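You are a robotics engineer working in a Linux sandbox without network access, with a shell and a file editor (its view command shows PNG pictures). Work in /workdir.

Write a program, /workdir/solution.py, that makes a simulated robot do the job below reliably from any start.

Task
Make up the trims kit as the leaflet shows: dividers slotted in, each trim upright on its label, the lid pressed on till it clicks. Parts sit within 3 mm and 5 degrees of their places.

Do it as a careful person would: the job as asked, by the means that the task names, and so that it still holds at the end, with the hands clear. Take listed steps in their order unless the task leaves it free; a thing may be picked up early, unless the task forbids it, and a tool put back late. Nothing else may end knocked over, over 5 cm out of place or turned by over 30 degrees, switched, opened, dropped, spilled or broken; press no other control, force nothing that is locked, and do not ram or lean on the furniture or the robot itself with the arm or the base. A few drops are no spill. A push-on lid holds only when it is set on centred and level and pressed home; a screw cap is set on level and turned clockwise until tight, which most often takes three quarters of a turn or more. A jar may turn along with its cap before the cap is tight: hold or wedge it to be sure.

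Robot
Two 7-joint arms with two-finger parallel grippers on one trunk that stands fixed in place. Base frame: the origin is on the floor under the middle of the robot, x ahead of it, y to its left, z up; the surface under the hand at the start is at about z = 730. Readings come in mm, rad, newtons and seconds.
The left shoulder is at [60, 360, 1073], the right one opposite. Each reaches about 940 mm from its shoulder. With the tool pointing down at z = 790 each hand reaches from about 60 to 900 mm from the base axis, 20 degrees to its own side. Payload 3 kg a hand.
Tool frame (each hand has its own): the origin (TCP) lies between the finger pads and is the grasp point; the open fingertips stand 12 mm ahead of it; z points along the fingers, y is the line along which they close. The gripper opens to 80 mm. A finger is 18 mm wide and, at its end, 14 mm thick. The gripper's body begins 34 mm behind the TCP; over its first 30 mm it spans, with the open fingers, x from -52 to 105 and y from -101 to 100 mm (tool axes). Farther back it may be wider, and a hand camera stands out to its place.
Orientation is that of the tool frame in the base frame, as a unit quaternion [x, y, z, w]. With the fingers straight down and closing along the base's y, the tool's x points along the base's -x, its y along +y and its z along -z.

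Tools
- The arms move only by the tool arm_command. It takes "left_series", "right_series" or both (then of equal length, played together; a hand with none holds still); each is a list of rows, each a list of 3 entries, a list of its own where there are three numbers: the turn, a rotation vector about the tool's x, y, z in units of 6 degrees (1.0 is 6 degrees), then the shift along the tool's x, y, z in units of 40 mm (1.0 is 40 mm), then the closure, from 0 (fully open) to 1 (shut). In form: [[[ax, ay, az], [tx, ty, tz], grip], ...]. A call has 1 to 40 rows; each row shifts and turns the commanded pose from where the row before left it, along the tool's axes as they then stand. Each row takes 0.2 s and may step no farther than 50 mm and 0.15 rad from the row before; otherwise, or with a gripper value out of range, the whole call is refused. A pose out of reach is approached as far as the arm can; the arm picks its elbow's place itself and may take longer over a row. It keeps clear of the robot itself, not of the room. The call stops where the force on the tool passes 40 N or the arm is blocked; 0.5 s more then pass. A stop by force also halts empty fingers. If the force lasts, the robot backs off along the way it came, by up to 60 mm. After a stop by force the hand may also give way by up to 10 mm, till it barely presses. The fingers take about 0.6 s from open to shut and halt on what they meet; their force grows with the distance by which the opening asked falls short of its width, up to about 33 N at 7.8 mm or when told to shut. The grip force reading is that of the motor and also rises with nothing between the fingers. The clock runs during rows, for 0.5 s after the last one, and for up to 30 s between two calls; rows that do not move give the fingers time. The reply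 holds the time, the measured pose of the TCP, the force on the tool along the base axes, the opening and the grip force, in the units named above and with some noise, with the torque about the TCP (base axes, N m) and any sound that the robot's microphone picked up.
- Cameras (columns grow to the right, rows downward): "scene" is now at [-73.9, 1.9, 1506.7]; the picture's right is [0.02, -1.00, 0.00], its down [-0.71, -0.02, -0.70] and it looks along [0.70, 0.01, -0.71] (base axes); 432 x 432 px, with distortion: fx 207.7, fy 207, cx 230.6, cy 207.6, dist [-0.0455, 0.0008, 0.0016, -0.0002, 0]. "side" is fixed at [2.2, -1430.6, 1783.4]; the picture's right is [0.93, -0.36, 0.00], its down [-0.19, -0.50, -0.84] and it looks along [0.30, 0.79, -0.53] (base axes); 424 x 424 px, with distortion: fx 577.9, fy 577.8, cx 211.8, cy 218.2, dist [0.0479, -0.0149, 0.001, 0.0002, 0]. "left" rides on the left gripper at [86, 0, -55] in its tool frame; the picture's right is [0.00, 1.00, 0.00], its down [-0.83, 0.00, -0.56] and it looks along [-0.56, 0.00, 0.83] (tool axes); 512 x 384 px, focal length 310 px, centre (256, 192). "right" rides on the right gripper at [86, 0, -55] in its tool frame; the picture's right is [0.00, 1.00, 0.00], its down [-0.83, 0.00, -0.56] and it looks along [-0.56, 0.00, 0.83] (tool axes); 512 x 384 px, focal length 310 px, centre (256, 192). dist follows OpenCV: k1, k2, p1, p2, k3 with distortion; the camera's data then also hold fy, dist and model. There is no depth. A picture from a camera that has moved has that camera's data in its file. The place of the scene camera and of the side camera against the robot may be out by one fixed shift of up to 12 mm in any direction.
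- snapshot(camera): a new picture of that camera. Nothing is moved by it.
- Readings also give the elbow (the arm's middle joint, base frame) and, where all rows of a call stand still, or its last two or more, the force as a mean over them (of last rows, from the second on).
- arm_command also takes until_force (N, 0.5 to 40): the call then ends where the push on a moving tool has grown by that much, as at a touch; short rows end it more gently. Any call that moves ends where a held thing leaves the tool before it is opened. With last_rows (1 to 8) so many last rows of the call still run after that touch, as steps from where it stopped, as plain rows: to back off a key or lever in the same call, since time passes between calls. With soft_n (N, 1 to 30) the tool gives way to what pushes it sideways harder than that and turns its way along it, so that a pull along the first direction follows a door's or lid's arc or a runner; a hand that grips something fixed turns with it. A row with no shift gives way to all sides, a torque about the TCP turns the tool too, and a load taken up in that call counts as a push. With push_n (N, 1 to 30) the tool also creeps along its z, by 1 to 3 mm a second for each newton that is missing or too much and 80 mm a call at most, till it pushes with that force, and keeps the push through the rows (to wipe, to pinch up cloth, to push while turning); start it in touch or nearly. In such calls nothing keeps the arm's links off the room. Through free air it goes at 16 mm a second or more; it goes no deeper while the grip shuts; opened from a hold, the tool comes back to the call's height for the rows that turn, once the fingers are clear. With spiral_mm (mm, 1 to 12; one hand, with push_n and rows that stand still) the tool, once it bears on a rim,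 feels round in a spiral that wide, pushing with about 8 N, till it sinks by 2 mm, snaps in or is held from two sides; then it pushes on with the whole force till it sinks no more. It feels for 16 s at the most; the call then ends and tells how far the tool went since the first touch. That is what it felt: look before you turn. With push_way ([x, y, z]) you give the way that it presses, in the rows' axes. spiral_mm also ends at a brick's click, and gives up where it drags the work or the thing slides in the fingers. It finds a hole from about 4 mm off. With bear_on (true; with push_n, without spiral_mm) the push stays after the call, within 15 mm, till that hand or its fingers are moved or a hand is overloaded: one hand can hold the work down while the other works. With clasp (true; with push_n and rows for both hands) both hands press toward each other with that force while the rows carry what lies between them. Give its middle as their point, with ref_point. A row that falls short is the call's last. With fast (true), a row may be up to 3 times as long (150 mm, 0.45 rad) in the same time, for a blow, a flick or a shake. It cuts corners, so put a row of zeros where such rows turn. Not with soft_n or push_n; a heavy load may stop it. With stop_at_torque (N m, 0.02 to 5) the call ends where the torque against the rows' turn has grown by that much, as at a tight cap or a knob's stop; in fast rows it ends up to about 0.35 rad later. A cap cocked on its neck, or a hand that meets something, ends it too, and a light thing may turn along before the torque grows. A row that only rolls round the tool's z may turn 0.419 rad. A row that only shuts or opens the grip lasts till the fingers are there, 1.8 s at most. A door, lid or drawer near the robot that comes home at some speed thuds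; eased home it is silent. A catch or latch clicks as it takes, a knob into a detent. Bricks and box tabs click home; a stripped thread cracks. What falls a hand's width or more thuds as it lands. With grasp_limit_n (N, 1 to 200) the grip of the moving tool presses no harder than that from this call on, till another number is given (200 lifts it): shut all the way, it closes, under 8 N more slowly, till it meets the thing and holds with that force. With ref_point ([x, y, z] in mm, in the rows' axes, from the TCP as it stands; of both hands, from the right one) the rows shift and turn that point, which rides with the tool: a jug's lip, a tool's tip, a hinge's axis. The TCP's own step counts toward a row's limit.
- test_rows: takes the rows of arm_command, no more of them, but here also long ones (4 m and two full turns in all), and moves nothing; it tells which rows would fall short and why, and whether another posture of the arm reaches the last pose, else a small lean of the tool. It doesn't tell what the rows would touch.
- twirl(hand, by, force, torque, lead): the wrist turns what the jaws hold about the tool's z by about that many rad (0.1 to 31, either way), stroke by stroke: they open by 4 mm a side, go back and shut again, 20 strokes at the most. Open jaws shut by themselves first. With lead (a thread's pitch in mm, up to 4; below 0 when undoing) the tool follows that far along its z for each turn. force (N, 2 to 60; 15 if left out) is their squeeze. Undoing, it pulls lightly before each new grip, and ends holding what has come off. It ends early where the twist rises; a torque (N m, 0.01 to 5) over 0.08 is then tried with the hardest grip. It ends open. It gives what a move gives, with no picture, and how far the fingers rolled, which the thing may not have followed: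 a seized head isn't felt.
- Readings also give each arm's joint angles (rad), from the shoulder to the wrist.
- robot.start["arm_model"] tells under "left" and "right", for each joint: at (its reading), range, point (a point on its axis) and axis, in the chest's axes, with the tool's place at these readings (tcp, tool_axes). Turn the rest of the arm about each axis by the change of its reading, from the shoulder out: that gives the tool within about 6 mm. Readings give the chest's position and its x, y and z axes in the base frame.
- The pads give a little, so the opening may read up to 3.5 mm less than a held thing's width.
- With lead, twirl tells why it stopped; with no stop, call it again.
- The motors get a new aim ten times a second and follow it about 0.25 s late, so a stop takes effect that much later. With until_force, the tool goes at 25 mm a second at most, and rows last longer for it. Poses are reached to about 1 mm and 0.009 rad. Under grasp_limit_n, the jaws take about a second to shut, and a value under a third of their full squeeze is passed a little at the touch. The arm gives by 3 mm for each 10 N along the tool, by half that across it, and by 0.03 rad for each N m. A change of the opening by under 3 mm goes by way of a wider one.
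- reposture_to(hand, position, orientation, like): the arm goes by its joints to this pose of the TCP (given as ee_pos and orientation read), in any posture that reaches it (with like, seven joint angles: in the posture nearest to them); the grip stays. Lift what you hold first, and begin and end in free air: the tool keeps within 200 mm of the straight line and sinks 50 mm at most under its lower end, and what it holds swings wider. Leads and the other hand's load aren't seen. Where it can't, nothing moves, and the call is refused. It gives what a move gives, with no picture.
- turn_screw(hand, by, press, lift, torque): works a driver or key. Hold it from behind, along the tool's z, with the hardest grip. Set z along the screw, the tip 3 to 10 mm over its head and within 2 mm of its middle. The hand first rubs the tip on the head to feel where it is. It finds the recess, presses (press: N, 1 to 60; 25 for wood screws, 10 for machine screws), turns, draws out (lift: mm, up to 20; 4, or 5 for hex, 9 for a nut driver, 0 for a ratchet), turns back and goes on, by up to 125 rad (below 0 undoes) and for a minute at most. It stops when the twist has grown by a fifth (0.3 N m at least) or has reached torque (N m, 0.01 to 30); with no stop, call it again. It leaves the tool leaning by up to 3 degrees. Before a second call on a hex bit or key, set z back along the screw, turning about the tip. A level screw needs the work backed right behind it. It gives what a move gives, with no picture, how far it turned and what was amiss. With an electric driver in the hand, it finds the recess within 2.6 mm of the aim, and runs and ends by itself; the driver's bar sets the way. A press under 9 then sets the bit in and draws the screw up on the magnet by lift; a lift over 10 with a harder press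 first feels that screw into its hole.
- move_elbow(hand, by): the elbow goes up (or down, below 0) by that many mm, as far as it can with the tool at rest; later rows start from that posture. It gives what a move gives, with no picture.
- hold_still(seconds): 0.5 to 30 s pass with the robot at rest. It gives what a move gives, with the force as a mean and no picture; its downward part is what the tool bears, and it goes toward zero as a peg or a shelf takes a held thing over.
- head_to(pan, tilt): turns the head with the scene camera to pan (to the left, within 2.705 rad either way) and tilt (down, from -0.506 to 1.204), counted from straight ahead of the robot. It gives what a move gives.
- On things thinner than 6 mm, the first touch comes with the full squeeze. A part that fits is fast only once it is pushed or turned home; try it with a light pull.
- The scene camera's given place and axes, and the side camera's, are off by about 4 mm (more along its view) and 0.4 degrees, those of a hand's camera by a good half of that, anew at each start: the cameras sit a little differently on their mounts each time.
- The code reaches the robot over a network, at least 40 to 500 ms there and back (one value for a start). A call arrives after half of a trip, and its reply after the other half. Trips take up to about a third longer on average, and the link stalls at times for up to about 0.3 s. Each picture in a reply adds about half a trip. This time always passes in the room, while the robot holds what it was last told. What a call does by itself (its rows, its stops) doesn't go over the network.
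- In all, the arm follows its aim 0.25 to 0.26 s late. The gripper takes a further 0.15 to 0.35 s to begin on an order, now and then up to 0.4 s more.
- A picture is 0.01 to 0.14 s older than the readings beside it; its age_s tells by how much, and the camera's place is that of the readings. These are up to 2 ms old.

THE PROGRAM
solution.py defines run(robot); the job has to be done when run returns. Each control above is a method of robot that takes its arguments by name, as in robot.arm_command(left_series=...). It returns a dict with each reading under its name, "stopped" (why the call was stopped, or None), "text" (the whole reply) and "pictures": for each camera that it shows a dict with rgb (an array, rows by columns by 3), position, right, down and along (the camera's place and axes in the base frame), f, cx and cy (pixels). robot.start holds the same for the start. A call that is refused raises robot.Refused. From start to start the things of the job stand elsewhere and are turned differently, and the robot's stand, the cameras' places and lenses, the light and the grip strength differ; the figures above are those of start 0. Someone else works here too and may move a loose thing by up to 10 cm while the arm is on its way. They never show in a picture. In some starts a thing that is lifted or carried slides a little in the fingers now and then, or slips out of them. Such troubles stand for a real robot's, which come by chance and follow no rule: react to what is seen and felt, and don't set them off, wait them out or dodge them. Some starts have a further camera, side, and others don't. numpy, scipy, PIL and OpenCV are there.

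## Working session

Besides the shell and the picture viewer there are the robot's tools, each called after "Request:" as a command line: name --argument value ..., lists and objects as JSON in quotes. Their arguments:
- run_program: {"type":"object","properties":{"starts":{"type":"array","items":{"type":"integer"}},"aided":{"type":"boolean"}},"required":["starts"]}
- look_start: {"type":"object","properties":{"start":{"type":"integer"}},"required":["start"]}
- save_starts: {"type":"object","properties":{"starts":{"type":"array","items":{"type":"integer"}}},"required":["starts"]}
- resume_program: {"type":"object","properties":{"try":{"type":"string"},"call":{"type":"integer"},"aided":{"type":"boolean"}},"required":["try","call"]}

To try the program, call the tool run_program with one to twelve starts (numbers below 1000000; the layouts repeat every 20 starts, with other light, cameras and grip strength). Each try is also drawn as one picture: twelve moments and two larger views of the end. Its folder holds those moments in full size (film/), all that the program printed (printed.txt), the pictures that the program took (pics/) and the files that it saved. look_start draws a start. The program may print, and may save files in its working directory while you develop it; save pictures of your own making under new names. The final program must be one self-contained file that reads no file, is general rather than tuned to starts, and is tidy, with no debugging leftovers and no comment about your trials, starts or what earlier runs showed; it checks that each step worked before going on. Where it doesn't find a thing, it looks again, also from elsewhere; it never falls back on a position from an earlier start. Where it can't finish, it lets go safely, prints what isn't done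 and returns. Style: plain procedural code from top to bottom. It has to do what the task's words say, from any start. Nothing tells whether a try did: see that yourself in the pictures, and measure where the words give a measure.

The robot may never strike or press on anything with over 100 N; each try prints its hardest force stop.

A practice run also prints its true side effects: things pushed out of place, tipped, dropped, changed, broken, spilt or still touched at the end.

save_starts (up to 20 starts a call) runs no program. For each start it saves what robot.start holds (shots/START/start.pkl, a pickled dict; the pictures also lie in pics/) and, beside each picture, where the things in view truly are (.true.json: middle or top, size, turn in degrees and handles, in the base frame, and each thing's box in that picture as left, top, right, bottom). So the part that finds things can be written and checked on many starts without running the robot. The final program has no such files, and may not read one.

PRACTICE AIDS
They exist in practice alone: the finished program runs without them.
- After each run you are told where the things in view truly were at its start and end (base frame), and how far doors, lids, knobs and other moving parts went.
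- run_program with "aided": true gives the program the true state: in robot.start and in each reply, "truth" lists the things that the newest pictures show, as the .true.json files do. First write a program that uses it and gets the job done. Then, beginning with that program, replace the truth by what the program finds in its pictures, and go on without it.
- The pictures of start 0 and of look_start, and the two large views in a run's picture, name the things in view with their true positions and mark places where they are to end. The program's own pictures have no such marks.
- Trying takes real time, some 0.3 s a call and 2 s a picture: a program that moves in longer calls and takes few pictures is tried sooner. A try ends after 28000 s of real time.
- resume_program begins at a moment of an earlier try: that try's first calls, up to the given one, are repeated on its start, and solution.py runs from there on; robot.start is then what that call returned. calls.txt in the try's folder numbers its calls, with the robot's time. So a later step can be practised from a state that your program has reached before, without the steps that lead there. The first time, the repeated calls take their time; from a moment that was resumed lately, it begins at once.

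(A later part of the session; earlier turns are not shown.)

```bash
cd /workdir && cat src/4_room.py src/5_handling.py
```

```text
# ---------------------------------------------------------------- keeping clear of things

def block(x0, x1, y0, y1, z0, z1, pitch=1000.0):
    """Points on the surface of a box; just its corners unless a pitch is given."""
    spans = ((x0, x1), (y0, y1), (z0, z1))
    grid = np.stack(np.meshgrid(*(np.linspace(a, b, 2 + int(abs(b - a) / pitch)) for a, b in spans)), axis=-1).reshape(-1, 3)
    return grid[(grid[:, :, None] == np.array(spans)).any(axis=(1, 2))]


def finger_blocks(gap, margin=0.0, pitch=1000.0):
    parts = ((9, 14.3, -5, TIP), (10, 21, -16, -5), (12, 26, -34, -16))
    return [block(-half - margin, half + margin, side * (gap / 2 - margin / 2), side * (gap / 2 + thick + margin),
                  back, front + margin, pitch) for half, thick, back, front in parts for side in (1, -1)]


BODY = np.concatenate([block(-22, 22, -101, 101, -50, -34, 14), block(-32, 32, -103, 103, -100, -50, 22),
                       block(-52, -28, -17, 17, -80, -44, 13), block(70, 107, -22, 22, -85, -46, 13),
                       block(30, 70, -20, 20, -85, -56, 20), block(-48, 48, -48, 48, -250, -100, 45)])


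def hand_points(gap, load=None):
    """Points on the hand and on what it holds, in the tool frame."""
    parts = [BODY, *finger_blocks(gap, pitch=8.0)]
    if load:
        (a, b, c) = load.thing.half
        parts.append(load.p + block(-a, a, -b, b, -c, c, max(a, b) / 5 + 6) @ load.R.T)
    return np.concatenate(parts)


def standing_about(job, *but):
    """The things whose place is known, other than these and the one in the hand."""
    left_out = (*but, job.load and job.load.thing)
    return [thing for thing in job.things if thing.p is not None and not thing.lost and all(thing is not one for one in left_out)]


def clearance(things, points, places, turns):
    """For each tool pose, how far the points stay from the table and the things."""
    world = (places[:, None] + points @ turns.transpose(0, 2, 1)).astype(np.float32)
    room = world[..., 2].min(axis=1) - TABLE
    for thing in things:
        near = np.flatnonzero(depth_into(thing, places) < 260)
        low = world[near, :, 2].min(axis=0, initial=np.inf) < thing.p[2] + np.abs(thing.R[2]) @ thing.half + 45
        if low.any():
            room[near] = np.minimum(room[near], depth_into(thing, world[near][:, low]).min(axis=1))
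    return room


def travel(job, hand, p, R):
    """Go up, across above everything and down to the pose; the other hand gets out of the way first."""
    other = HANDS[hand == "left"]
    if job.busy == other:
        park(job, other)
    job.busy = hand
    start = tool(job, hand)
    load = job.load if job.load and job.load.hand == hand else None
    points = hand_points(gap_of(job, hand), load)
    for height in range(835, 1000, 25):
        over_start, over_goal = (np.r_[place[:2], max(height, place[2])] for place in (start[0], p))
        across = line(hand, (over_start, start[1]), (over_goal, R), 32.0 if load else 44.0)
        places, turns = (np.array(column) for column in zip(*across))
        lowest = (places[:, 2:] + turns[:, 2] @ points.T).min()
        if lowest > RIM + 12 and clearance(standing_about(job), points, places, turns).min() > 12:
            break
    up = line(hand, start, (over_start, start[1]), 25.0) if over_start[2] > start[0][2] else []
    down = line(hand, (over_goal, R), (p, R), 25.0) if over_goal[2] > p[2] else []
    play(job, {hand: up + across + down})


def park(job, hand):
    job.busy = hand
    travel(job, hand, np.array([420.0, 520.0 * SIDE[hand], 970.0]), DOWN)
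    job.busy = None


# ---------------------------------------------------------------- looking

def aim_view(job, view):
    """Give the view its camera's place, from the tool's pose and the camera's mount as far as it is known."""
    (p, R), mount = view.tool, job.mount[view.hand]
    view.eye = p + R @ (CAMERA_PLACE + mount[:3])
    view.axes = CAMERA_AXES @ (R @ rotation(np.radians(mount[3:]))).T
    return view


def photograph(job, hand):
    picture = job.robot.snapshot(camera=hand)["pictures"][hand]
    rgb = np.asarray(picture["rgb"])
    return aim_view(job, SimpleNamespace(hand=hand, rgb=rgb, focal=picture["f"], centre=(np.array(rgb.shape[1::-1]) - 1) / 2,
                                         tool=tool(job, hand), gap=gap_of(job, hand)))


def prepare(job, view, hide_load=True):
    """Make the picture ready for matching, without the fingers and, if so asked, what they hold."""
    blockers = finger_blocks(view.gap, 2.5)
    if hide_load and job.load and job.load.hand == view.hand:
        blockers += [job.load.p + corners @ job.load.R.T for corners in job.load.thing.opaque]
    return develop(view, job.wood[view.hand], [view.tool[0] + corners @ view.tool[1].T for corners in blockers])


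def look(job, hand):
    return prepare(job, photograph(job, hand))


def survey(job):
    """Pictures of the whole table from both hands."""
    if job.busy:
        park(job, job.busy)
    views = []
    for x, pitch, right_y, left_y in ((420, 15, -480, 160), (420, 15, -160, 480), (560, 10, 0, 570),
                                      (560, 10, -320, 280), (710, 0, -480, 160), (710, 0, -160, 480)):
        goals = {hand: (np.array([x, y, 985.0]), turned(Y, pitch) @ DOWN) for hand, y in zip(HANDS, (left_y, right_y))}
        play(job, {hand: line(hand, tool(job, hand), goal, 44.0) for hand, goal in goals.items()})
        views += [photograph(job, hand) for hand in HANDS]
    play(job, {hand: line(hand, tool(job, hand), (np.array([420.0, 520.0 * SIDE[hand], 970.0]), DOWN), 44.0) for hand in HANDS})
    for hand in HANDS:
        middles = [tones_of(view.rgb)[60:260, 60:450, 1:].reshape(-1, 2) for view in views if view.hand == hand]
        job.wood.setdefault(hand, np.median(np.concatenate(middles), axis=0))
    job.survey = [prepare(job, view) for view in views]
    return job.survey


def look_at(job, hand, target, distance, wrist=0.0):
    """A picture of the target from about that far and fairly high up, with the wrist turned by about so many degrees."""
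    leans = np.radians([(a, b) for a in range(-36, 37, 9) for b in range(-36, 37, 9) if np.hypot(a, b) < 42])
    options = [(attitude(easy_yaw(hand, target) + np.radians(wrist * share), lean), distance + more,
                (1 - share) * 90 + np.degrees(np.linalg.norm(lean)) * 0.6 + more / 4)
               for lean in leans for share in (1, 0.6, 0) for more in (0, 50, 110)]
    turns, distances, cost = (np.array(column) for column in zip(*options))
    sight = turns @ CAMERA_AXES[2]
    places = target - sight * distances[:, None] - turns @ CAMERA_PLACE
    cost += np.maximum(15, np.degrees(np.arccos(-sight[:, 2])))
    usable = np.flatnonzero(within_reach(hand, places, turns, 10) & (places[:, 2] > RIM + 55) & (places[:, 2] < 1030))
    points = hand_points(gap_of(job, hand), job.load if job.load and job.load.hand == hand else None)
    for i in usable[np.argsort(cost[usable])][:40]:
        if clearance(standing_about(job), points, places[i:i + 1], turns[i:i + 1])[0] > 30 and arm_can(job, hand, [(places[i], turns[i])]):
            travel(job, hand, places[i], turns[i])
            return [look(job, hand)]
    return []


def convincing(job, views, thing, fit):
    """Whether the fit is good, and no trim of the same make has tones that suit it better."""
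    rivals = [match(views, other.shape, fit.p[None], fit.R[None], 0)[1][0] for other in job.things
              if other is not thing and other.shape.turned and np.array_equal(other.half, thing.half)]
    return fit.edges > 0.36 and fit.tones > max([0.22] + rivals) and fit.share > 0.12


def recognise(job, thing, views):
    """Bring the thing's pose up to date from these views, wherever it is in them; False if it isn't there."""
    fits = []
    near = showing(views, thing, thing.p) if thing.p is not None and not thing.lost else []
    if near:
        fits = [fit for fit in [refit(near, thing, (thing.p, thing.R))] if convincing(job, near, thing, fit)]
    if not fits or np.linalg.norm(fits[0].p - thing.p) > (6 if thing.shape.turned else 2.5):
        others = [other for other in standing_about(job, thing) if (other.name == "board") == (thing.name == "board")
                  and not other.home and (other is not job.case or not thing.home)]
        fits += [fit for fit in search(views, thing, others) if convincing(job, showing(views, thing, fit.p), thing, fit)]
    if fits:
        best = max(fits, key=lambda fit: fit.quality)
        thing.p, thing.R, thing.lost = best.p, best.R, False
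    return bool(fits)


def find_again(job, hand, thing):
    """Look for a thing that isn't where it was: from above its last place, then all over the table."""
    thing.lost = True
    for wrist in (0, 100, -100) if thing.p is not None else ():
        if recognise(job, thing, look_at(job, hand, thing.p, 310, wrist)):
            return
    if not recognise(job, thing, survey(job)):
        raise Mishap(f"the {thing.name} is nowhere to be seen")


def calibrate(job):
    """Work out how each camera sits on its hand, from how the case appears from several sides."""
    case, views = job.case, list(job.survey)
    for _ in range(3):
        for hand in HANDS:
            for wrist in (100, 0, -100):
                views += look_at(job, hand, case.p - 20 * Z, 220, wrist * SIDE[hand])
        sights = []
        for view in showing(views, case, case.p):
            fit = polish([view], case.shape, (case.p, case.R), (3.5, 3.5, 3, 0.4, 0.4, 0.8), blurs=(3, 3) + (2,) * 4 + (1,) * 4 + (0,) * 12)
            if fit.share > 0.5 and fit.edges > 0.55:
                sights.append((view, view.axes @ (fit.p - view.eye), view.axes @ fit.R, fit.share * 220 / np.linalg.norm(fit.p - view.eye)))

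        def misfit(unknowns):
            job.mount = dict(zip(HANDS, unknowns[:12].reshape(2, 6)))
            p, R = case.p + np.r_[unknowns[12:14], 0], turned(Z, unknowns[14]) @ case.R
            errors = [0.2 * unknowns[:12] / np.tile(np.repeat([2.5, 0.25], 3), 2)]
            for view, seen_p, seen_R, weight in sights:
                aim_view(job, view)
                errors += [weight * (view.eye + seen_p @ view.axes - p), weight * np.degrees(rotvec(view.axes.T @ seen_R @ R.T)) * (1, 1, 2)]
            return np.concatenate(errors)

        solved = least_squares(misfit, np.zeros(15)).x
        errors = misfit(solved)
        counts = [sum(view.hand == hand and not any(view is old for old in job.survey) for view, *_ in sights) for hand in HANDS]
        if np.abs(errors).max() < 1.0 and min(counts) >= 1 and sum(counts) >= 4:
            case.p, case.R = case.p + np.r_[solved[12:14], 0], turned(Z, solved[14]) @ case.R
            for view in job.survey:
                aim_view(job, view)
            return
        job.mount = {hand: np.zeros(6) for hand in HANDS}
        find_again(job, job.busy, case)
        views = []
    raise Mishap("the cameras could not be checked against the case")


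def take_stock(job):
    """Find the case, check the cameras on it, and then find everything else, the plainest things first."""
    survey(job)
    if not recognise(job, job.case, job.survey):
        find_again(job, "right", job.case)
    recognise(job, job.leaflet, job.survey)
    calibrate(job)
    for thing in job.things:
        if thing is not job.case:
            recognise(job, thing, job.survey)


# ---------------------------------------------------------------- picking up and putting down

HOVER = 55.0


def in_case(job, x, y, z):
    return np.r_[(job.case.p + job.case.R @ (x, y, 0))[:2], z]


def best_plan(job, options, hands, ignore=None, load=None):
    """The cheapest option that a hand can reach, from a hover behind it, without touching anything."""
    if not options:
        return None
    places, turns, gaps, cost = (np.array([getattr(option, key) for option in options]) for key in ("p", "R", "gap", "cost"))
    reach = np.array([[hand in option.hands for option in options] & within_reach(hand, places, turns)
                      & within_reach(hand, places - HOVER * turns[..., 2], turns) for hand in hands])
    room = np.zeros(len(options))
    for gap in np.unique(gaps):
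        some = np.flatnonzero((gaps == gap) & reach.any(axis=0))
        room[some] = clearance(standing_about(job, ignore), hand_points(gap), places[some], turns[some])
    cost = np.array([cost - 2 * room.clip(0, 14) + 0.06 * degrees_between(turns, tool(job, hand)[1]) + 12 * (hand != job.busy)
                     + 4 * np.abs(twist(hand, places, turns)) + 15 * ~within_reach(hand, places, turns, 20) for hand in hands])
    cost[~(reach & (room > 2))] = np.inf
    for _ in range(12):
        h, i = np.unravel_index(cost.argmin(), cost.shape)
        if np.isinf(cost[h, i]):
            break
        if arm_can(job, hands[h], [(places[i] - HOVER * turns[i][:, 2], turns[i]), (places[i], turns[i])]):
            options[i].hand = hands[h]
            return options[i]
        cost[h, (degrees_between(turns, turns[i]) < 12) & (np.linalg.norm(places - places[i], axis=1) < 70)] = np.inf
    return None


def option(p, R, gap, cost=0.0, hands=HANDS, **more):
    return SimpleNamespace(p=p, R=R, gap=gap, cost=cost, hands=hands, **more)


def hover_over(job, thing, grasps):
    """Choose a grasp and hover behind it until a fresh look finds the thing where that grasp expects it."""
    last = None
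    for _ in range(7):
        if thing.lost or thing.p is None:
            find_again(job, min(HANDS, key=lambda hand: 0 if thing.p is None else np.linalg.norm(thing.p - shoulder(hand))), thing)
            last = None
        plan = best_plan(job, grasps(job, thing), HANDS, ignore=thing)
        if not plan:
            thing.lost = True
            raise Mishap(f"no hand can get at the {thing.name}")
        if last and last.hand == plan.hand and np.linalg.norm(plan.p - last.p) < 14 and degrees_between(plan.R, last.R) < 20:
            return plan
        travel(job, plan.hand, plan.p - HOVER * plan.R[:, 2], plan.R)
        set_gap(job, plan.hand, plan.gap)
        thing.lost = not recognise(job, thing, [look(job, plan.hand)])
        last = plan
    raise Mishap(f"the {thing.name} could not be pinned down")


def pick_up(job, thing, grasps):
    """Take the thing and lift it; job.load then tells how it sits in the hand."""
    plan = hover_over(job, thing, grasps)
    hand, back = plan.hand, -HOVER * plan.R[:, 2]
    set_gap(job, hand, plan.gap)
    glide(job, hand, plan.p + 0.65 * back, plan.R)
    if not steer(job, hand, plan.p, plan.R, until_force=4) and np.linalg.norm(tool(job, hand)[0] - plan.p) > 2.5:
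        shift(job, hand, back)
        raise Mishap(f"the fingers met something on the way to the {thing.name}")
    set_gap(job, hand, 0)
    if not max(0.5 * thing.width, thing.width - 4.5) < gap_of(job, hand) < thing.width + 2:
        set_gap(job, hand, plan.gap)
        shift(job, hand, back)
        raise Mishap(f"the fingers did not close on the {thing.name}")
    p, R = tool(job, hand)
    held_R = R.T @ (thing.R @ turned(X, 180) if getattr(plan, "other_end", False) else thing.R)
    pitch = turned(Y, np.degrees(np.arctan2(-held_R[0, 2], -held_R[2, 2])))
    square = pitch @ DOWN @ turned(Z, 180 * (held_R[1, 1] < 0))
    job.load = SimpleNamespace(hand=hand, thing=thing, p=R.T @ (thing.p - p) * (1, 0, 1), R=square, plan=plan)
    shift(job, hand, 12 * Z, 4.0)
    return plan


def feel_load(job, view):
    """Measure from the picture how the load really sits between the fingers, since it may have slid."""
    load = job.load
    p, R = view.tool
    bare = prepare(job, view, hide_load=False)
    fits = []
    for loose in (1.0, 3.0):
        spread = (1.5 * loose, 0.3, 1.5 * loose, 0, loose * min(2.5, 70 / load.thing.half.max()), 0)
        fits.append(polish([bare], load.thing.shape, (p + R @ load.p, R @ load.R), spread, R))
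    fit = max(fits, key=lambda one: one.merit + 0.03 * (one is fits[0]))
    if fit.edges > 0.3:
        load.p, load.R = R.T @ (fit.p - p), R.T @ fit.R


def let_go(job, gap):
    """Open the fingers, note where the thing is left and draw back along the tool."""
    load, job.load = job.load, None
    p, R = tool(job, load.hand)
    load.thing.p, load.thing.R = p + R @ load.p, R @ load.R
    set_gap(job, load.hand, gap)
    start = tool(job, load.hand)
    clear, hover = ((start[0] - far * R[:, 2], R) for far in (21, HOVER))
    play(job, {load.hand: line(load.hand, start, clear, 6.0) + line(load.hand, clear, hover, 20.0)})


def put_back(job):
    """Set the load down where it was taken from."""
    plan = job.load.plan
    travel(job, plan.hand, plan.p + 45 * Z, plan.R)
    glide(job, plan.hand, plan.p - Z, plan.R, 5.0, until_force=4)
    let_go(job, plan.gap)


def hover_over_case(job, tool_poses):
    """Carry the load over the case until a fresh look finds the case unmoved; then the tool pose to aim for."""
    load = job.load
    for _ in range(5):
        poses = [pose for pose in tool_poses() if within_reach(load.hand, *pose)]
        if not poses:
            put_back(job)
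            raise Mishap("the case has got out of reach")
        p, R = min(poses, key=lambda pose: abs(twist(load.hand, *pose) - 0.5 * twist(load.hand, *tool(job, load.hand))))
        lowest = (hand_points(gap_of(job, load.hand), load) @ R[2]).min()
        travel(job, load.hand, np.r_[p[:2], RIM + 12 - lowest], R)
        view = photograph(job, load.hand)
        feel_load(job, view)
        if not recognise(job, job.case, [prepare(job, view)]):
            find_again(job, load.hand, job.case)
            continue
        aim = min(tool_poses(), key=lambda pose: degrees_between(pose[1], R))
        if np.linalg.norm((aim[0] - p)[:2]) < 10 and degrees_between(aim[1], R) < 5:
            return aim
    raise Mishap("the case could not be pinned down")


def poses_to_set(job, x, y, z, yaw):
    """The two tool poses that put the load level at that place of the case, either way round."""
    turns = [job.case.R @ turned(Z, yaw + half_turn) @ job.load.R.T for half_turn in (0, 180)]
    return [(in_case(job, x, y, z) - R @ job.load.p, R) for R in turns]


def fingertips_onto(job, hand, top, force):
    """Bring the shut fingers straight down on a point until they push with that force; the height where they stop."""
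    turns = [job.case.R @ turned(Z, yaw) @ DOWN for yaw in (0, 90, 180, 270)]
    R = min(turns, key=lambda R: degrees_between(R, tool(job, hand)[1]) + 360 * ~within_reach(hand, top + TIP * Z, R))
    travel(job, hand, np.r_[top[:2], RIM + 45], R)
    set_gap(job, hand, 0)
    steer(job, hand, np.r_[top[:2], max(top[2], DIVIDER_TOP) + TIP + 9], R)
    glide(job, hand, top + (TIP - 4) * Z, R, 3.0, until_force=force)
    return tool(job, hand)[0][2] - TIP
```

```bash
cd /workdir && cat src/6_job.py src/z_dev.py
```

```text
# ---------------------------------------------------------------- the case

def case_in_reach(job, offset, spare):
    """Whether, with the case shifted so, some hand reaches every cell, and the hand by the rack every slot."""
    def reaches(hand, x, y, spare):
        p = in_case(job, x, y, DIVIDER_TOP) + offset
        return within_reach(hand, p, attitude(easy_yaw(hand, p)), spare)

    fitter = "left" if job.lid.p is not None and job.lid.p[1] > 0 else "right"
    return (all(reaches(fitter, x, y, spare) for x in SLOTS for y in (-15, 15))
            and all(any(reaches(hand, x, y, spare) for hand in HANDS) for x in CELL_X for y in (-CELL_Y, CELL_Y)))


def rim_grasps(job, case):
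    places = [(x, y, 0) for x in (-91, -30, 30, 91) for y in (-67.5, 67.5)] + [(x, y, 90) for x in (-123.5, 123.5) for y in (-33, 33)]
    return [option(in_case(job, x, y, RIM + TIP - 6), case.R @ turned(Z, yaw + half_turn) @ DOWN, 18.0, np.hypot(x, y) / 8)
            for x, y, yaw in places for half_turn in (0, 180)]


def draw_case_near(job):
    """If part of the case is out of reach, slide it closer by its rim, the shortest way that is free."""
    case = job.case
    if case_in_reach(job, np.zeros(3), 4):
        return
    plan = hover_over(job, case, rim_grasps)
    skirt = case.p + block(-125, 125, -69, 69, -22, -10, 10) @ case.R.T
    others = [other for other in standing_about(job, case) if not other.home]
    allowed = [min(8.0, depth_into(other, skirt).min() - 0.5) for other in others]
    for offset in sorted((np.array([x, y, 0.0]) for x in range(-200, 1, 10) for y in range(-200, 201, 10)), key=np.linalg.norm):
        swept = skirt + np.linspace(0, 1, 15)[:, None, None] * offset
        if (case_in_reach(job, offset, 18) and within_reach(plan.hand, plan.p + offset, plan.R)
                and all(depth_into(other, swept).min() > least for other, least in zip(others, allowed))):
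            break
    else:
        raise Mishap("the case is out of reach and there is no free way to slide it closer")
    if glide(job, plan.hand, plan.p, plan.R, 5.0, until_force=4):
        set_gap(job, plan.hand, 0)
        if gap_of(job, plan.hand) > 1.5:
            shift(job, plan.hand, offset, 5.0, until_force=7)
            case.p = case.p + (tool(job, plan.hand)[0] - plan.p) * (1, 1, 0)
    set_gap(job, plan.hand, plan.gap)
    shift(job, plan.hand, HOVER * Z)
    if not recognise(job, case, [look(job, plan.hand)]):
        find_again(job, plan.hand, case)
    if not case_in_reach(job, np.zeros(3), 4):
        raise Mishap("the case did not come along")


# ---------------------------------------------------------------- the dividers

def divider_grasps(job, divider):
    """From above and a little off the middle, so that the fingers miss the divider that it crosses."""
    turns = [divider.R @ turned(Z, half_turn) @ DOWN for half_turn in (0, 180)]
    hands = [hand for hand in HANDS if within_reach(hand, job.case.p, attitude(easy_yaw(hand, job.case.p)))]
    return [option(divider.p + 15 * Z - 15 * R[:, 0], R, gap, 18 - gap, hands) for R in turns for gap in (17.0, 11.0)]


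def slot_divider(job, divider):
    x, yaw = divider.slot
    if not job.load:
        draw_case_near(job)
        pick_up(job, divider, divider_grasps)
    hand = job.load.hand
    for along in (0, 0, 3, -3, 6, -6):
        p, R = hover_over_case(job, lambda: poses_to_set(job, x, 0, CASE_FLOOR + 20, yaw))
        p = p + along * np.cross(R[:, 1], -Z)
        steer(job, hand, p + (RIM + 4 - CASE_FLOOR) * Z, R)
        shift(job, hand, -(RIM + 10 - CASE_FLOOR) * Z, 5.0, until_force=9)
        proud = tool(job, hand)[0][2] - p[2]
        if proud < 24:
            break
    else:
        raise Mishap(f"the {divider.name} does not go into its slot")
    let_go(job, 12)
    divider.home = True
    job.case.shape = case_shape([one.slot for one in job.dividers if one.home])
    if abs(proud) > 1.5:
        press_divider(job, hand, divider)
    return True


def press_divider(job, hand, divider):
    """Press a divider down near both ends and feel whether its top is then at the right height."""
    x, yaw = divider.slot
    for _ in range(2):
        heights = [fingertips_onto(job, hand, in_case(job, x + along * (yaw == 0), along * (yaw != 0), DIVIDER_TOP), 10)
                   for along in (0.6 * divider.half[0], -0.6 * divider.half[0])]
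        shift(job, hand, 40 * Z)
        if np.abs(np.array(heights) - DIVIDER_TOP).max() < 1.5:
            return
    job.faults.append(f"the {divider.name} is not right down in its slot")


# ---------------------------------------------------------------- the trims

# The fingers fit a cell only at this angle to its sides, and only down to this height round the widest trims.
CELL_ANGLE = 39.5
LOWEST_TIP = CASE_FLOOR + 28.5


def cell_of(job, trim, z):
    return in_case(job, CELL_X[trim.cell[0]], CELL_Y * trim.cell[1], z)


def cell_turns(job):
    return [job.case.R @ turned(Z, yaw + half_turn) @ DOWN for yaw in (CELL_ANGLE, -CELL_ANGLE) for half_turn in (0, 180)]


def lowest_tip(trim):
    return LOWEST_TIP - (17 - trim.half[0]) * 0.7


def hands_for_cell(job, trim):
    return [hand for hand in HANDS if any(within_reach(hand, cell_of(job, trim, DIVIDER_TOP), R) for R in cell_turns(job))]


def trim_grasps(job, trim):
    """Grasps by the top that can go straight into the cell, and deeper or slanted ones for a stop on the way."""
    radius, _, top = trim.half
    upright = tilt_of(trim.R) < 1
    placers = hands_for_cell(job, trim)
    lap = max(6.5, CASE_FLOOR + 2 * top - lowest_tip(trim))
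    axis = trim.R[:, 2]
    level = turned(Z, 0 if upright else np.degrees(np.arctan2(axis[1], axis[0]))) @ turned(Y, tilt_of(trim.R))
    options = []
    for other_end in (False, True) if trim.two_ended and tilt_of(trim.R) > 60 else (False,):
        frame = level @ turned(X, 180 * other_end)
        for spin in turned(Z, np.arange(0, 360, 15.0)):
            for slant in (0, 10, -10, 20, -20, 30, -30, 38, -38, 45, -45, 60, -60, 75, -75, 90, -90, 105, -105, 120, -120):
                R = frame @ spin @ DOWN @ turned(Y, -slant)
                if R[2, 2] > -0.6 or abs(R[2, 1]) > (0.4 if tilt_of(trim.R) < 60 else 0.1):
                    continue
                cost = 100 + 100 * (abs(slant) > 45) + 0.4 * tilt_of(-R) + 0.4 * abs(slant) + 40 * abs(R[2, 1])
                for gap, cramp in ((2 * radius + 18, 0), (2 * radius + 9, 14)):
                    options += [option(trim.p + (top - 11) * frame[:, 2] - back * R[:, 2], R, gap, cost + cramp + back,
                                       other_end=other_end, direct=False) for back in (0, 4, 8)]
                    if upright and slant == 0:
                        options.append(option(trim.p + (top - lap + TIP) * Z, R, gap, cramp, placers, direct=True))
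    return options


def free_spots(job, trim):
    """Bare places on the table within easy reach of a hand that can fill the trim's cell."""
    spots = np.array([(x, y, TABLE + 10) for x in range(370, 700, 30) for y in range(-390, 421, 30)])
    room = np.min([depth_into(other, spots) for other in standing_about(job)], axis=0)
    easy = np.any([np.linalg.norm((spots - shoulder(hand))[:, :2], axis=1) < 680 for hand in hands_for_cell(job, trim)], axis=0)
    cost = 0.1 * np.linalg.norm(spots - job.case.p, axis=1) + 0.03 * np.linalg.norm(spots - tool(job, job.load.hand)[0], axis=1) - room.clip(0, 90)
    ranked = [(spots[i], cost[i]) for i in np.argsort(cost) if easy[i] and room[i] > 35]
    return [(spot, cost) for spot, cost in ranked[:70] if min(wood_share(job.survey, spot, radius) for radius in (15, 45)) > 0.75]


def ways_to_set_down(job, trim, spots):
    """Tool poses that stand the held trim on a spot, or else lay it with its top toward the robot."""
    load = job.load
    slant = np.degrees(np.arctan2(-load.R[0, 2], -load.R[2, 2]))
    options = []
    for tilt, extra in ((0, 0), (4, 8), (8, 16), (12, 28), (16, 45), (90, 150)):
        pitch = slant - np.sign(slant) * tilt
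        for yaw in range(0, 360, 30) if abs(pitch) < 52 and (tilt <= abs(slant) or tilt == 90) else ():
            R = turned(Z, yaw) @ DOWN @ turned(Y, -pitch)
            axis = R @ load.R[:, 2]
            height = TABLE + abs(axis[2]) * trim.half[2] + np.hypot(*axis[:2]) * trim.half[0]
            facing = 40 * axis[0] if tilt == 90 else 25 * -R[0, 2]
            options += [option(np.r_[spot[:2], height] - R @ load.p, R, 2 * trim.half[0] + 20, cost + extra + facing, spot=spot)
                        for spot, cost in spots]
    return options


def set_down(job, trim):
    """Put the held trim on a free spot, upright if the grasp allows, so that it can be taken up afresh."""
    hand = job.load.hand
    shift(job, hand, 40 * Z)
    feel_load(job, photograph(job, hand))
    spots = free_spots(job, trim)
    for _ in range(4):
        plan = best_plan(job, ways_to_set_down(job, trim, [one for one in spots if within_reach(
            hand, one[0], attitude(easy_yaw(hand, one[0])), 30)][:12]), [hand])
        if not plan:
            break
        travel(job, hand, plan.p + 60 * Z, plan.R)
        view = photograph(job, hand)
        feel_load(job, view)
        if wood_share([prepare(job, view)], plan.spot, 28) > 0.7:
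            glide(job, hand, plan.p + 12 * Z, plan.R)
            glide(job, hand, plan.p - 5 * Z, plan.R, 2.5, until_force=2.5)
            return let_go(job, plan.gap)
        spots = [one for one in spots if np.linalg.norm(one[0] - plan.spot) > 70]
    put_back(job)
    raise Mishap(f"there is no room to set the {trim.name} down")


def lower_into_cell(job, trim):
    """Stand the held trim on its label; False, with the trim still held, if it sits too badly in the fingers."""
    load, hand = job.load, job.load.hand
    p, R = hover_over_case(job, lambda: [(cell_of(job, trim, DIVIDER_TOP), R) for R in cell_turns(job)])
    foot = R @ (load.p - trim.half[2] * load.R[:, 2])
    height = max(CASE_FLOOR + 0.7 - foot[2], lowest_tip(trim) + TIP)
    if tilt_of(R @ load.R) > 7 or np.linalg.norm(foot[:2]) > 4 or height + foot[2] > CASE_FLOOR + 11:
        return False
    leeway = 1.0 + 0.7 * (17 - trim.half[0])
    p = np.r_[p[:2] - foot[:2] * min(1.0, leeway / np.linalg.norm(foot[:2])), height]
    steer(job, hand, np.r_[p[:2], max(height, RIM + TIP) + 4], R, until_force=3)
    steer(job, hand, p, R, until_force=3)
    if tool(job, hand)[0][2] + foot[2] > CASE_FLOOR + 12:
        shift(job, hand, 45 * Z, 8.0)
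        raise Mishap(f"the {trim.name} met something on the way into its cell")
    let_go(job, max(gap_of(job, hand) + 3.3, 2 * trim.half[0] + 1.2 + leeway))
    trim.home = True
    return True


def off_label(job, trim, views):
    """How far the trim stands from the middle of its label, or None if it isn't seen upright in its cell."""
    middle = cell_of(job, trim, CASE_FLOOR + trim.half[2])
    fit = max((polish(views, trim.in_cell, (middle, np.eye(3)), (loose, loose, 0, 0, 0, 0)) for loose in (1.5, 6)),
              key=lambda one: one.merit)
    return fit.p - middle if fit.edges > 0.3 and fit.tones > 0.15 else None


def centre_on_label(job, trim):
    """Check the trim from above and, while it is off the middle of its label, slide it with a fingertip."""
    hand = job.busy if job.busy in hands_for_cell(job, trim) else hands_for_cell(job, trim)[0]
    for attempt in range(5):
        above = np.linalg.norm(tool(job, hand)[0] - cell_of(job, trim, RIM + 45)) < 30 and not attempt % 2 or attempt % 2
        views = [look(job, hand)] if above else look_at(job, hand, cell_of(job, trim, DIVIDER_TOP), 170, 90 * (attempt - 2) / 2)
        off = off_label(job, trim, views) if recognise(job, job.case, views) else None
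        if off is not None and np.linalg.norm(off) < 1.7:
            return True
        if off is not None:
            fingertips_onto(job, hand, cell_of(job, trim, CASE_FLOOR + 2 * trim.half[2]) + off, 2)
            p, R = tool(job, hand)
            play(job, {hand: [(p, R)] * 3 + line(hand, (p, R), (p - off, R), 0.6) + [(p - off, R)] * 2}, push_n=2.5)
            shift(job, hand, (RIM + 45 - p[2]) * Z, 8.0)
    return False


def place_trim(job, trim):
    """One move with the trim: into its cell if it can go straight there, else to a better place."""
    if not trim.home:
        if not job.load:
            draw_case_near(job)
            pick_up(job, trim, trim_grasps)
        if not (job.load.plan.direct and lower_into_cell(job, trim)):
            set_down(job, trim)
            return False
    if not centre_on_label(job, trim):
        job.faults.append(f"the {trim.name} does not stand squarely on its label")
    return True


# ---------------------------------------------------------------- the lid

def lid_grasps(job, lid):
    """Across the handle, leaning no more than the reach calls for."""
    options = []
    for half_turn in (0, 180):
        for pitch in range(-28, 29, 4):
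            for roll in range(-18, 19, 3):
                R = lid.R @ turned(Z, half_turn) @ DOWN @ turned(Y, pitch) @ turned(X, roll)
                rise = 11.5 + 9 * abs(np.sin(np.radians(pitch))) + 28 * abs(np.sin(np.radians(roll)))
                options.append(option(lid.p + rise * lid.R[:, 2], R, 32.0, 2 * abs(pitch) + 5 * abs(roll)))
    return options


def press_lid_on(job, lid):
    if not job.load:
        draw_case_near(job)
        pick_up(job, lid, lid_grasps)
    hand = job.load.hand
    for turn, x, y in ((0, 0, 0), (0, 0, 0), (0.6, 0, 0), (-0.6, 0, 0), (0, 1.5, 0), (0, -1.5, 0), (0, 0, 1.5), (0, 0, -1.5)):
        p, R = hover_over_case(job, lambda: poses_to_set(job, x, y, RIM - 6 + lid.half[2], turn))
        steer(job, hand, p + 9 * Z, R)
        shift(job, hand, -14 * Z, 2.0, until_force=6)
        if tool(job, hand)[0][2] > p[2] + 2.2:
            continue
        for force in (28, 34):
            shift(job, hand, -16 * Z, 2.0, until_force=force)
            if any(word in job.reply["text"] for word in ("snap", "click")):
                let_go(job, 40)
                lid.home = True
                return True
    raise Mishap("the lid does not click on")


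# ---------------------------------------------------------------- the whole job

def new_job(robot):
    job = SimpleNamespace(robot=robot, reply=robot.start, grip=dict.fromkeys(HANDS, 0.0), load=None, busy=None, wood={},
                          mount={hand: np.zeros(6) for hand in HANDS}, survey=[], faults=[])
    job.case = new_thing("case", (125, 69, 26), case_shape([]), [(0, 26)], supports=(TABLE,), seeds=2000)
    job.leaflet, job.lid = leaflet_thing(), lid_thing()
    job.dividers = [divider_thing("long divider", 121, SLOTS, (0, 0))] + [divider_thing("short divider", 65, (), (x, 90)) for x in SLOTS]
    job.trims = [trim_thing(name, make, colour, (column, row)) for name, make, colour, column, row in KIT]
    small = sorted(job.trims + [trim_thing(*spare, None) for spare in SPARES], key=lambda trim: -np.hypot(*TONES[trim.colour][2:]))
    job.things = [job.case, job.leaflet, job.lid, *job.dividers, board_thing(), board_thing(), *small]
    return job


def persist(job, step, thing):
    """Repeat a step until it says that it is done; False after too many mishaps, with the hand empty."""
    mishaps = 0
    for _ in range(12):
        try:
            if step(job, thing):
                return True
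        except Mishap as mishap:
            print(f"{mishap}; trying again")
            mishaps += 1
            if mishaps == 5:
                break
    if job.load:
        put_back(job)
    return False


def run(robot):
    job = new_job(robot)
    try:
        take_stock(job)
        if all(persist(job, slot_divider, divider) for divider in job.dividers):
            if all([persist(job, place_trim, trim) for trim in job.trims]):
                persist(job, press_lid_on, job.lid)
    except (Mishap, robot.Refused) as mishap:
        print(f"Stopping: {mishap}")
    try:
        if job.load:
            put_back(job)
        if job.busy:
            park(job, job.busy)
    except (Mishap, robot.Refused) as mishap:
        print(f"The hand could not be taken clear: {mishap}")
    job.faults += [f"the {thing.name} is not in place" for thing in job.dividers + job.trims + [job.lid] if not thing.home]
    print("Not done: " + "; ".join(job.faults) if job.faults else "The kit is made up and the lid has clicked on.")


# ================= development hooks
import pickle, time, os
np.set_printoptions(suppress=True, precision=1, linewidth=200)
_D = SimpleNamespace(n=0, job=None, truth={}, depth=0, f=open('log.txt', 'w', buffering=1))
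def _log(*a): print('%5.0f' % (_D.job.reply['t'] if _D.job else 0), ' ' * _D.depth, *a, file=_D.f)
def _true(name, p):
    key = {'case': 'trims case', 'lid': 'trims case lid', 'board': 'trims kit parts board'}.get(name, name)
    c = [t for t in _D.truth.get('now', []) if (key == t['name'] or (name != 'case' and key in t['name']))]
    if not c or p is None: return ''
    t = min(c, key=lambda t: np.linalg.norm(p - t['centre']))
    return 'ERR %s tilt %s yaw %s' % (p - t['centre'], t['tilt'], t['yaw'])
def _wrap(name, after=None, before=None):
    fn = globals()[name]
    def w(*a, **k):
        if before: before(*a, **k)
        _D.depth += bool(before)
        try: r = fn(*a, **k)
        finally: _D.depth -= bool(before)
        if after: after(r, *a, **k)
        return r
    globals()[name] = w
def _yaw(R): return np.degrees(np.arctan2(R[1, 0], R[0, 0]))
def _newjob(job, robot):
    _D.job = job
    class Spy:
        start = robot.start; Refused = robot.Refused
        def __getattr__(self, n):
            def call(**k):
                r = getattr(robot, n)(**k)
                if n == 'snapshot': _D.truth['now'] = r.get('truth') or []; _D.truth.setdefault('all', []).extend(_D.truth['now'])
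                if n == 'test_rows' and 'fall short' in r['text']: _log('TEST', r['text'][:200])
                if n == 'arm_command':
                    x = [l for l in r['text'].split('\n') if not l.startswith(('left_', 'right_', 'chest', 'head', 't:')) and 'joints allow' not in l and 'by as much as was asked' not in l]
                    if x: _log('REPLY', x)
                    if r['stopped']: h = 'left' if 'left_series' in k else 'right'; _log('stop', h, r[h + '_ee_pos'], r[h + '_force'], 'gap', r[h + '_finger_gap'])
                return r
            return call
    job.robot = Spy()
_wrap('new_job', _newjob)
def _photo(v, job, hand):
    _D.n += 1; v.n = _D.n
    L = job.load
    pickle.dump(dict(jpg=cv2.imencode('.png', v.rgb)[1], hand=hand, focal=v.focal, tool=v.tool, gap=v.gap, truth=_D.truth['now'], mount=job.mount, wood=dict(job.wood),
        load=L and (L.hand, L.thing.name, L.p, L.R), things=[(t.name, t.p, t.R, t.home) for t in job.things]), open('v%03d.pkl' % _D.n, 'wb'))
_wrap('photograph', _photo)
_F = {}
def _conv(r, job, views, thing, fit): _F.setdefault(id(thing), []).append('e%.2f t%.2f s%.2f%s' % (fit.edges, fit.tones, fit.share, '' if r else ' x'))
_wrap('convincing', _conv)
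def _rec(r, job, thing, views):
    if len(views) > 1: _D.truth['now'] = _D.truth['all'][:400]
    _log('see', thing.name, [v.n for v in views][:2], r, thing.p, '' if thing.p is None else 'tilt %.0f yaw %.1f' % (tilt_of(thing.R), _yaw(thing.R)), _F.pop(id(thing), []), _true(thing.name, thing.p))
_wrap('recognise', _rec)
_wrap('calibrate', lambda r, job: _log('mount', {h: np.round(m, 2).tolist() for h, m in job.mount.items()}, job.case.p))
_wrap('best_plan', lambda r, job, o, *a, **k: _log('plan', len(o), r and (r.hand, r.p, 'lean %.0f gap %.0f cost %.0f' % (tilt_of(-r.R), r.gap, r.cost), getattr(r, 'direct', ''))))
def _pitch(R): return np.degrees(np.arctan2(-R[0, 2], -R[2, 2]))
_wrap('pick_up', lambda r, job, t, g: _log('held', t.name, gap_of(job, r.hand), job.load.p, 'pitch %.1f' % _pitch(job.load.R)))
_wrap('feel_load', lambda r, job, v: _log('inhand', v.n, job.load.p, 'pitch %.1f' % _pitch(job.load.R), 'gap', v.gap, _true(job.load.thing.name, v.tool[0] + v.tool[1] @ job.load.p)))
_wrap('let_go', None, lambda job, gap: _log('let go', tool(job, job.load.hand)[0], 'gap %.1f -> %.1f' % (gap_of(job, job.load.hand), gap)))
_wrap('off_label', lambda r, job, t, views: _log('off', t.name, [v.n for v in views], r, _true(t.name, cell_of(job, t, CASE_FLOOR + t.half[2]) + (0 if r is None else r))))
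_wrap('fingertips_onto', lambda r, job, hand, top, f: _log('fingertips', top, '%.1f' % r))
for _n in ('slot_divider', 'place_trim', 'press_lid_on', 'find_again', 'set_down', 'put_back'):
    _wrap(_n, None, (lambda n: lambda job, *a: _log(n.upper(), *[getattr(x, 'name', x) for x in a], 'cpu %.0f' % time.process_time()))(_n))
_print = print
def print(*a, **k):
    if 'file' not in k: _log('PRINT', *a)
    _print(*a, **k)
```

Request:
run_program --starts '[1,4]' --aided true

```text
start 1: the program ran to its end; ended at 175 s after 91 calls; force stops 1, the hardest at 42 N; side effects: none; picture: runs/009_start1/film.png
truly, at the start (base frame, mm): trims case middle [678.0, -40.0, 756.0], turned -90.0 degrees; long divider middle [608.0, -355.0, 758.0], turned -90.0 degrees; short divider middle [641.0, -295.0, 758.0], turned -90.0 degrees; short divider middle [671.0, -415.0, 758.0], turned -90.0 degrees; short divider middle [701.0, -295.0, 758.0], turned -90.0 degrees; small white spool middle [477.0, -11.0, 749.0], turned 143.0 degrees; small red spool middle [900.0, 219.0, 744.0], turned 96.0 degrees; small blue spool middle [455.0, 289.0, 749.0], turned -62.0 degrees; needle tube middle [813.0, -42.0, 749.0], turned 152.0 degrees; elastic roll middle [729.0, 438.0, 745.0], turned -57.0 degrees; size label roll middle [793.0, 96.0, 745.0], turned 112.0 degrees; orange button pot middle [690.0, 195.0, 756.0], turned 93.0 degrees; press stud tin middle [548.0, -106.0, 744.0], turned 76.0 degrees; trims case lid middle [801.0, -355.0, 752.0], turned -90.0 degrees; small pink spool middle [609.0, 284.0, 757.0], turned -87.0 degrees; trims kit parts board middle [733.0, -355.0, 740.0], turned -90.0 degrees
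truly, at the end (base frame, mm): trims case middle [678.0, -40.0, 756.0], turned -90.0 degrees; long divider middle [691.0, -35.0, 761.0], turned -93.0 degrees; short divider middle [641.0, -295.0, 758.0], turned -90.0 degrees; short divider middle [671.0, -415.0, 758.0], turned -90.0 degrees; short divider middle [701.0, -295.0, 758.0], turned -90.0 degrees; small white spool middle [477.0, -11.0, 749.0], turned 143.0 degrees; small red spool middle [900.0, 219.0, 744.0], turned 96.0 degrees; small blue spool middle [455.0, 289.0, 749.0], turned -62.0 degrees; needle tube middle [813.0, -42.0, 749.0], turned 152.0 degrees; elastic roll middle [729.0, 438.0, 745.0], turned -57.0 degrees; size label roll middle [793.0, 96.0, 745.0], turned 112.0 degrees; orange button pot middle [690.0, 195.0, 756.0], turned 93.0 degrees; press stud tin middle [548.0, -106.0, 744.0], turned 76.0 degrees; trims case lid middle [801.0, -355.0, 752.0], turned -90.0 degrees; small pink spool middle [609.0, 284.0, 757.0], turned -87.0 degrees; purple button pot middle [681.0, 355.0, 756.0], turned -87.0 degrees
stopped in row 2 (right hand): the force on the tool passed its limit at 42 N (the readings are from after the stop); the commanded pose is now the measured one; trying again
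no hand can get at the long divider; trying again
no hand can get at the long divider; trying again
no hand can get at the long divider; trying again
no hand can get at the long divider; trying again
Not done: the short divider is not in place; the short divider is not in place; the short divider is not in place; the needle tube is not in place; the blue spool is not in place; the red spool is not in place; the white spool is not in place; the press stud tin is not in place; the orange button pot is not in place; the size label roll is not in place; the elastic roll is not in place; the lid is not in place

start 4: the program ran to its end; ended at 153 s after 72 calls; force stops 1, the hardest at 51 N; side effects: none; picture: runs/009_start4/film.png
truly, at the start (base frame, mm): trims case middle [481.0, -253.0, 756.0], turned 4.0 degrees; long divider middle [558.0, -505.0, 758.0], turned -90.0 degrees; short divider middle [591.0, -445.0, 758.0], turned -90.0 degrees; short divider middle [621.0, -565.0, 758.0], turned -90.0 degrees; short divider middle [651.0, -445.0, 758.0], turned -90.0 degrees; small white spool middle [746.0, 14.0, 757.0], turned -90.0 degrees; small red spool middle [788.0, 18.0, 757.0], turned -179.0 degrees; small blue spool middle [725.0, 188.0, 757.0], turned -105.0 degrees; needle tube middle [653.0, 46.0, 757.0], turned -11.0 degrees; elastic roll middle [493.0, -108.0, 745.0], turned 132.0 degrees; size label roll middle [464.0, 33.0, 745.0], turned -121.0 degrees; orange button pot middle [481.0, 165.0, 748.0], turned 110.0 degrees; press stud tin middle [507.0, 300.0, 744.0], turned 132.0 degrees; trims case lid middle [751.0, -505.0, 752.0], turned -90.0 degrees; small pink spool middle [578.0, 159.0, 757.0], turned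 -90.0 degrees; trims kit parts board middle [683.0, -505.0, 740.0], turned -90.0 degrees
truly, at the end (base frame, mm): trims case middle [481.0, -253.0, 756.0], turned 4.0 degrees; long divider middle [491.0, -253.0, 779.0], turned -176.0 degrees; short divider middle [591.0, -445.0, 758.0], turned -90.0 degrees; short divider middle [621.0, -565.0, 758.0], turned -90.0 degrees; short divider middle [651.0, -445.0, 758.0], turned -90.0 degrees; small white spool middle [746.0, 14.0, 757.0], turned -90.0 degrees; small red spool middle [788.0, 18.0, 757.0], turned -179.0 degrees; small blue spool middle [725.0, 188.0, 757.0], turned -105.0 degrees; needle tube middle [653.0, 46.0, 757.0], turned -11.0 degrees; elastic roll middle [493.0, -108.0, 745.0], turned 132.0 degrees; size label roll middle [464.0, 33.0, 745.0], turned -121.0 degrees; orange button pot middle [481.0, 165.0, 748.0], turned 110.0 degrees; press stud tin middle [507.0, 300.0, 744.0], turned 132.0 degrees; trims case lid middle [751.0, -505.0, 752.0], turned -90.0 degrees; trims kit parts board middle [683.0, -505.0, 740.0], turned -90.0 degrees; purple button pot middle [653.0, 227.0, 756.0], turned -90.0 degrees
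stopped in row 5 (right hand): the force on the tool passed its limit at 51 N (the readings are from after the stop); the commanded pose is now the measured one; trying again
no hand can get at the long divider; trying again
no hand can get at the long divider; trying again
no hand can get at the long divider; trying again
no hand can get at the long divider; trying again
Not done: the short divider is not in place; the short divider is not in place; the short divider is not in place; the needle tube is not in place; the blue spool is not in place; the red spool is not in place; the white spool is not in place; the press stud tin is not in place; the orange button pot is not in place; the size label roll is not in place; the elastic roll is not in place; the lid is not in place
```

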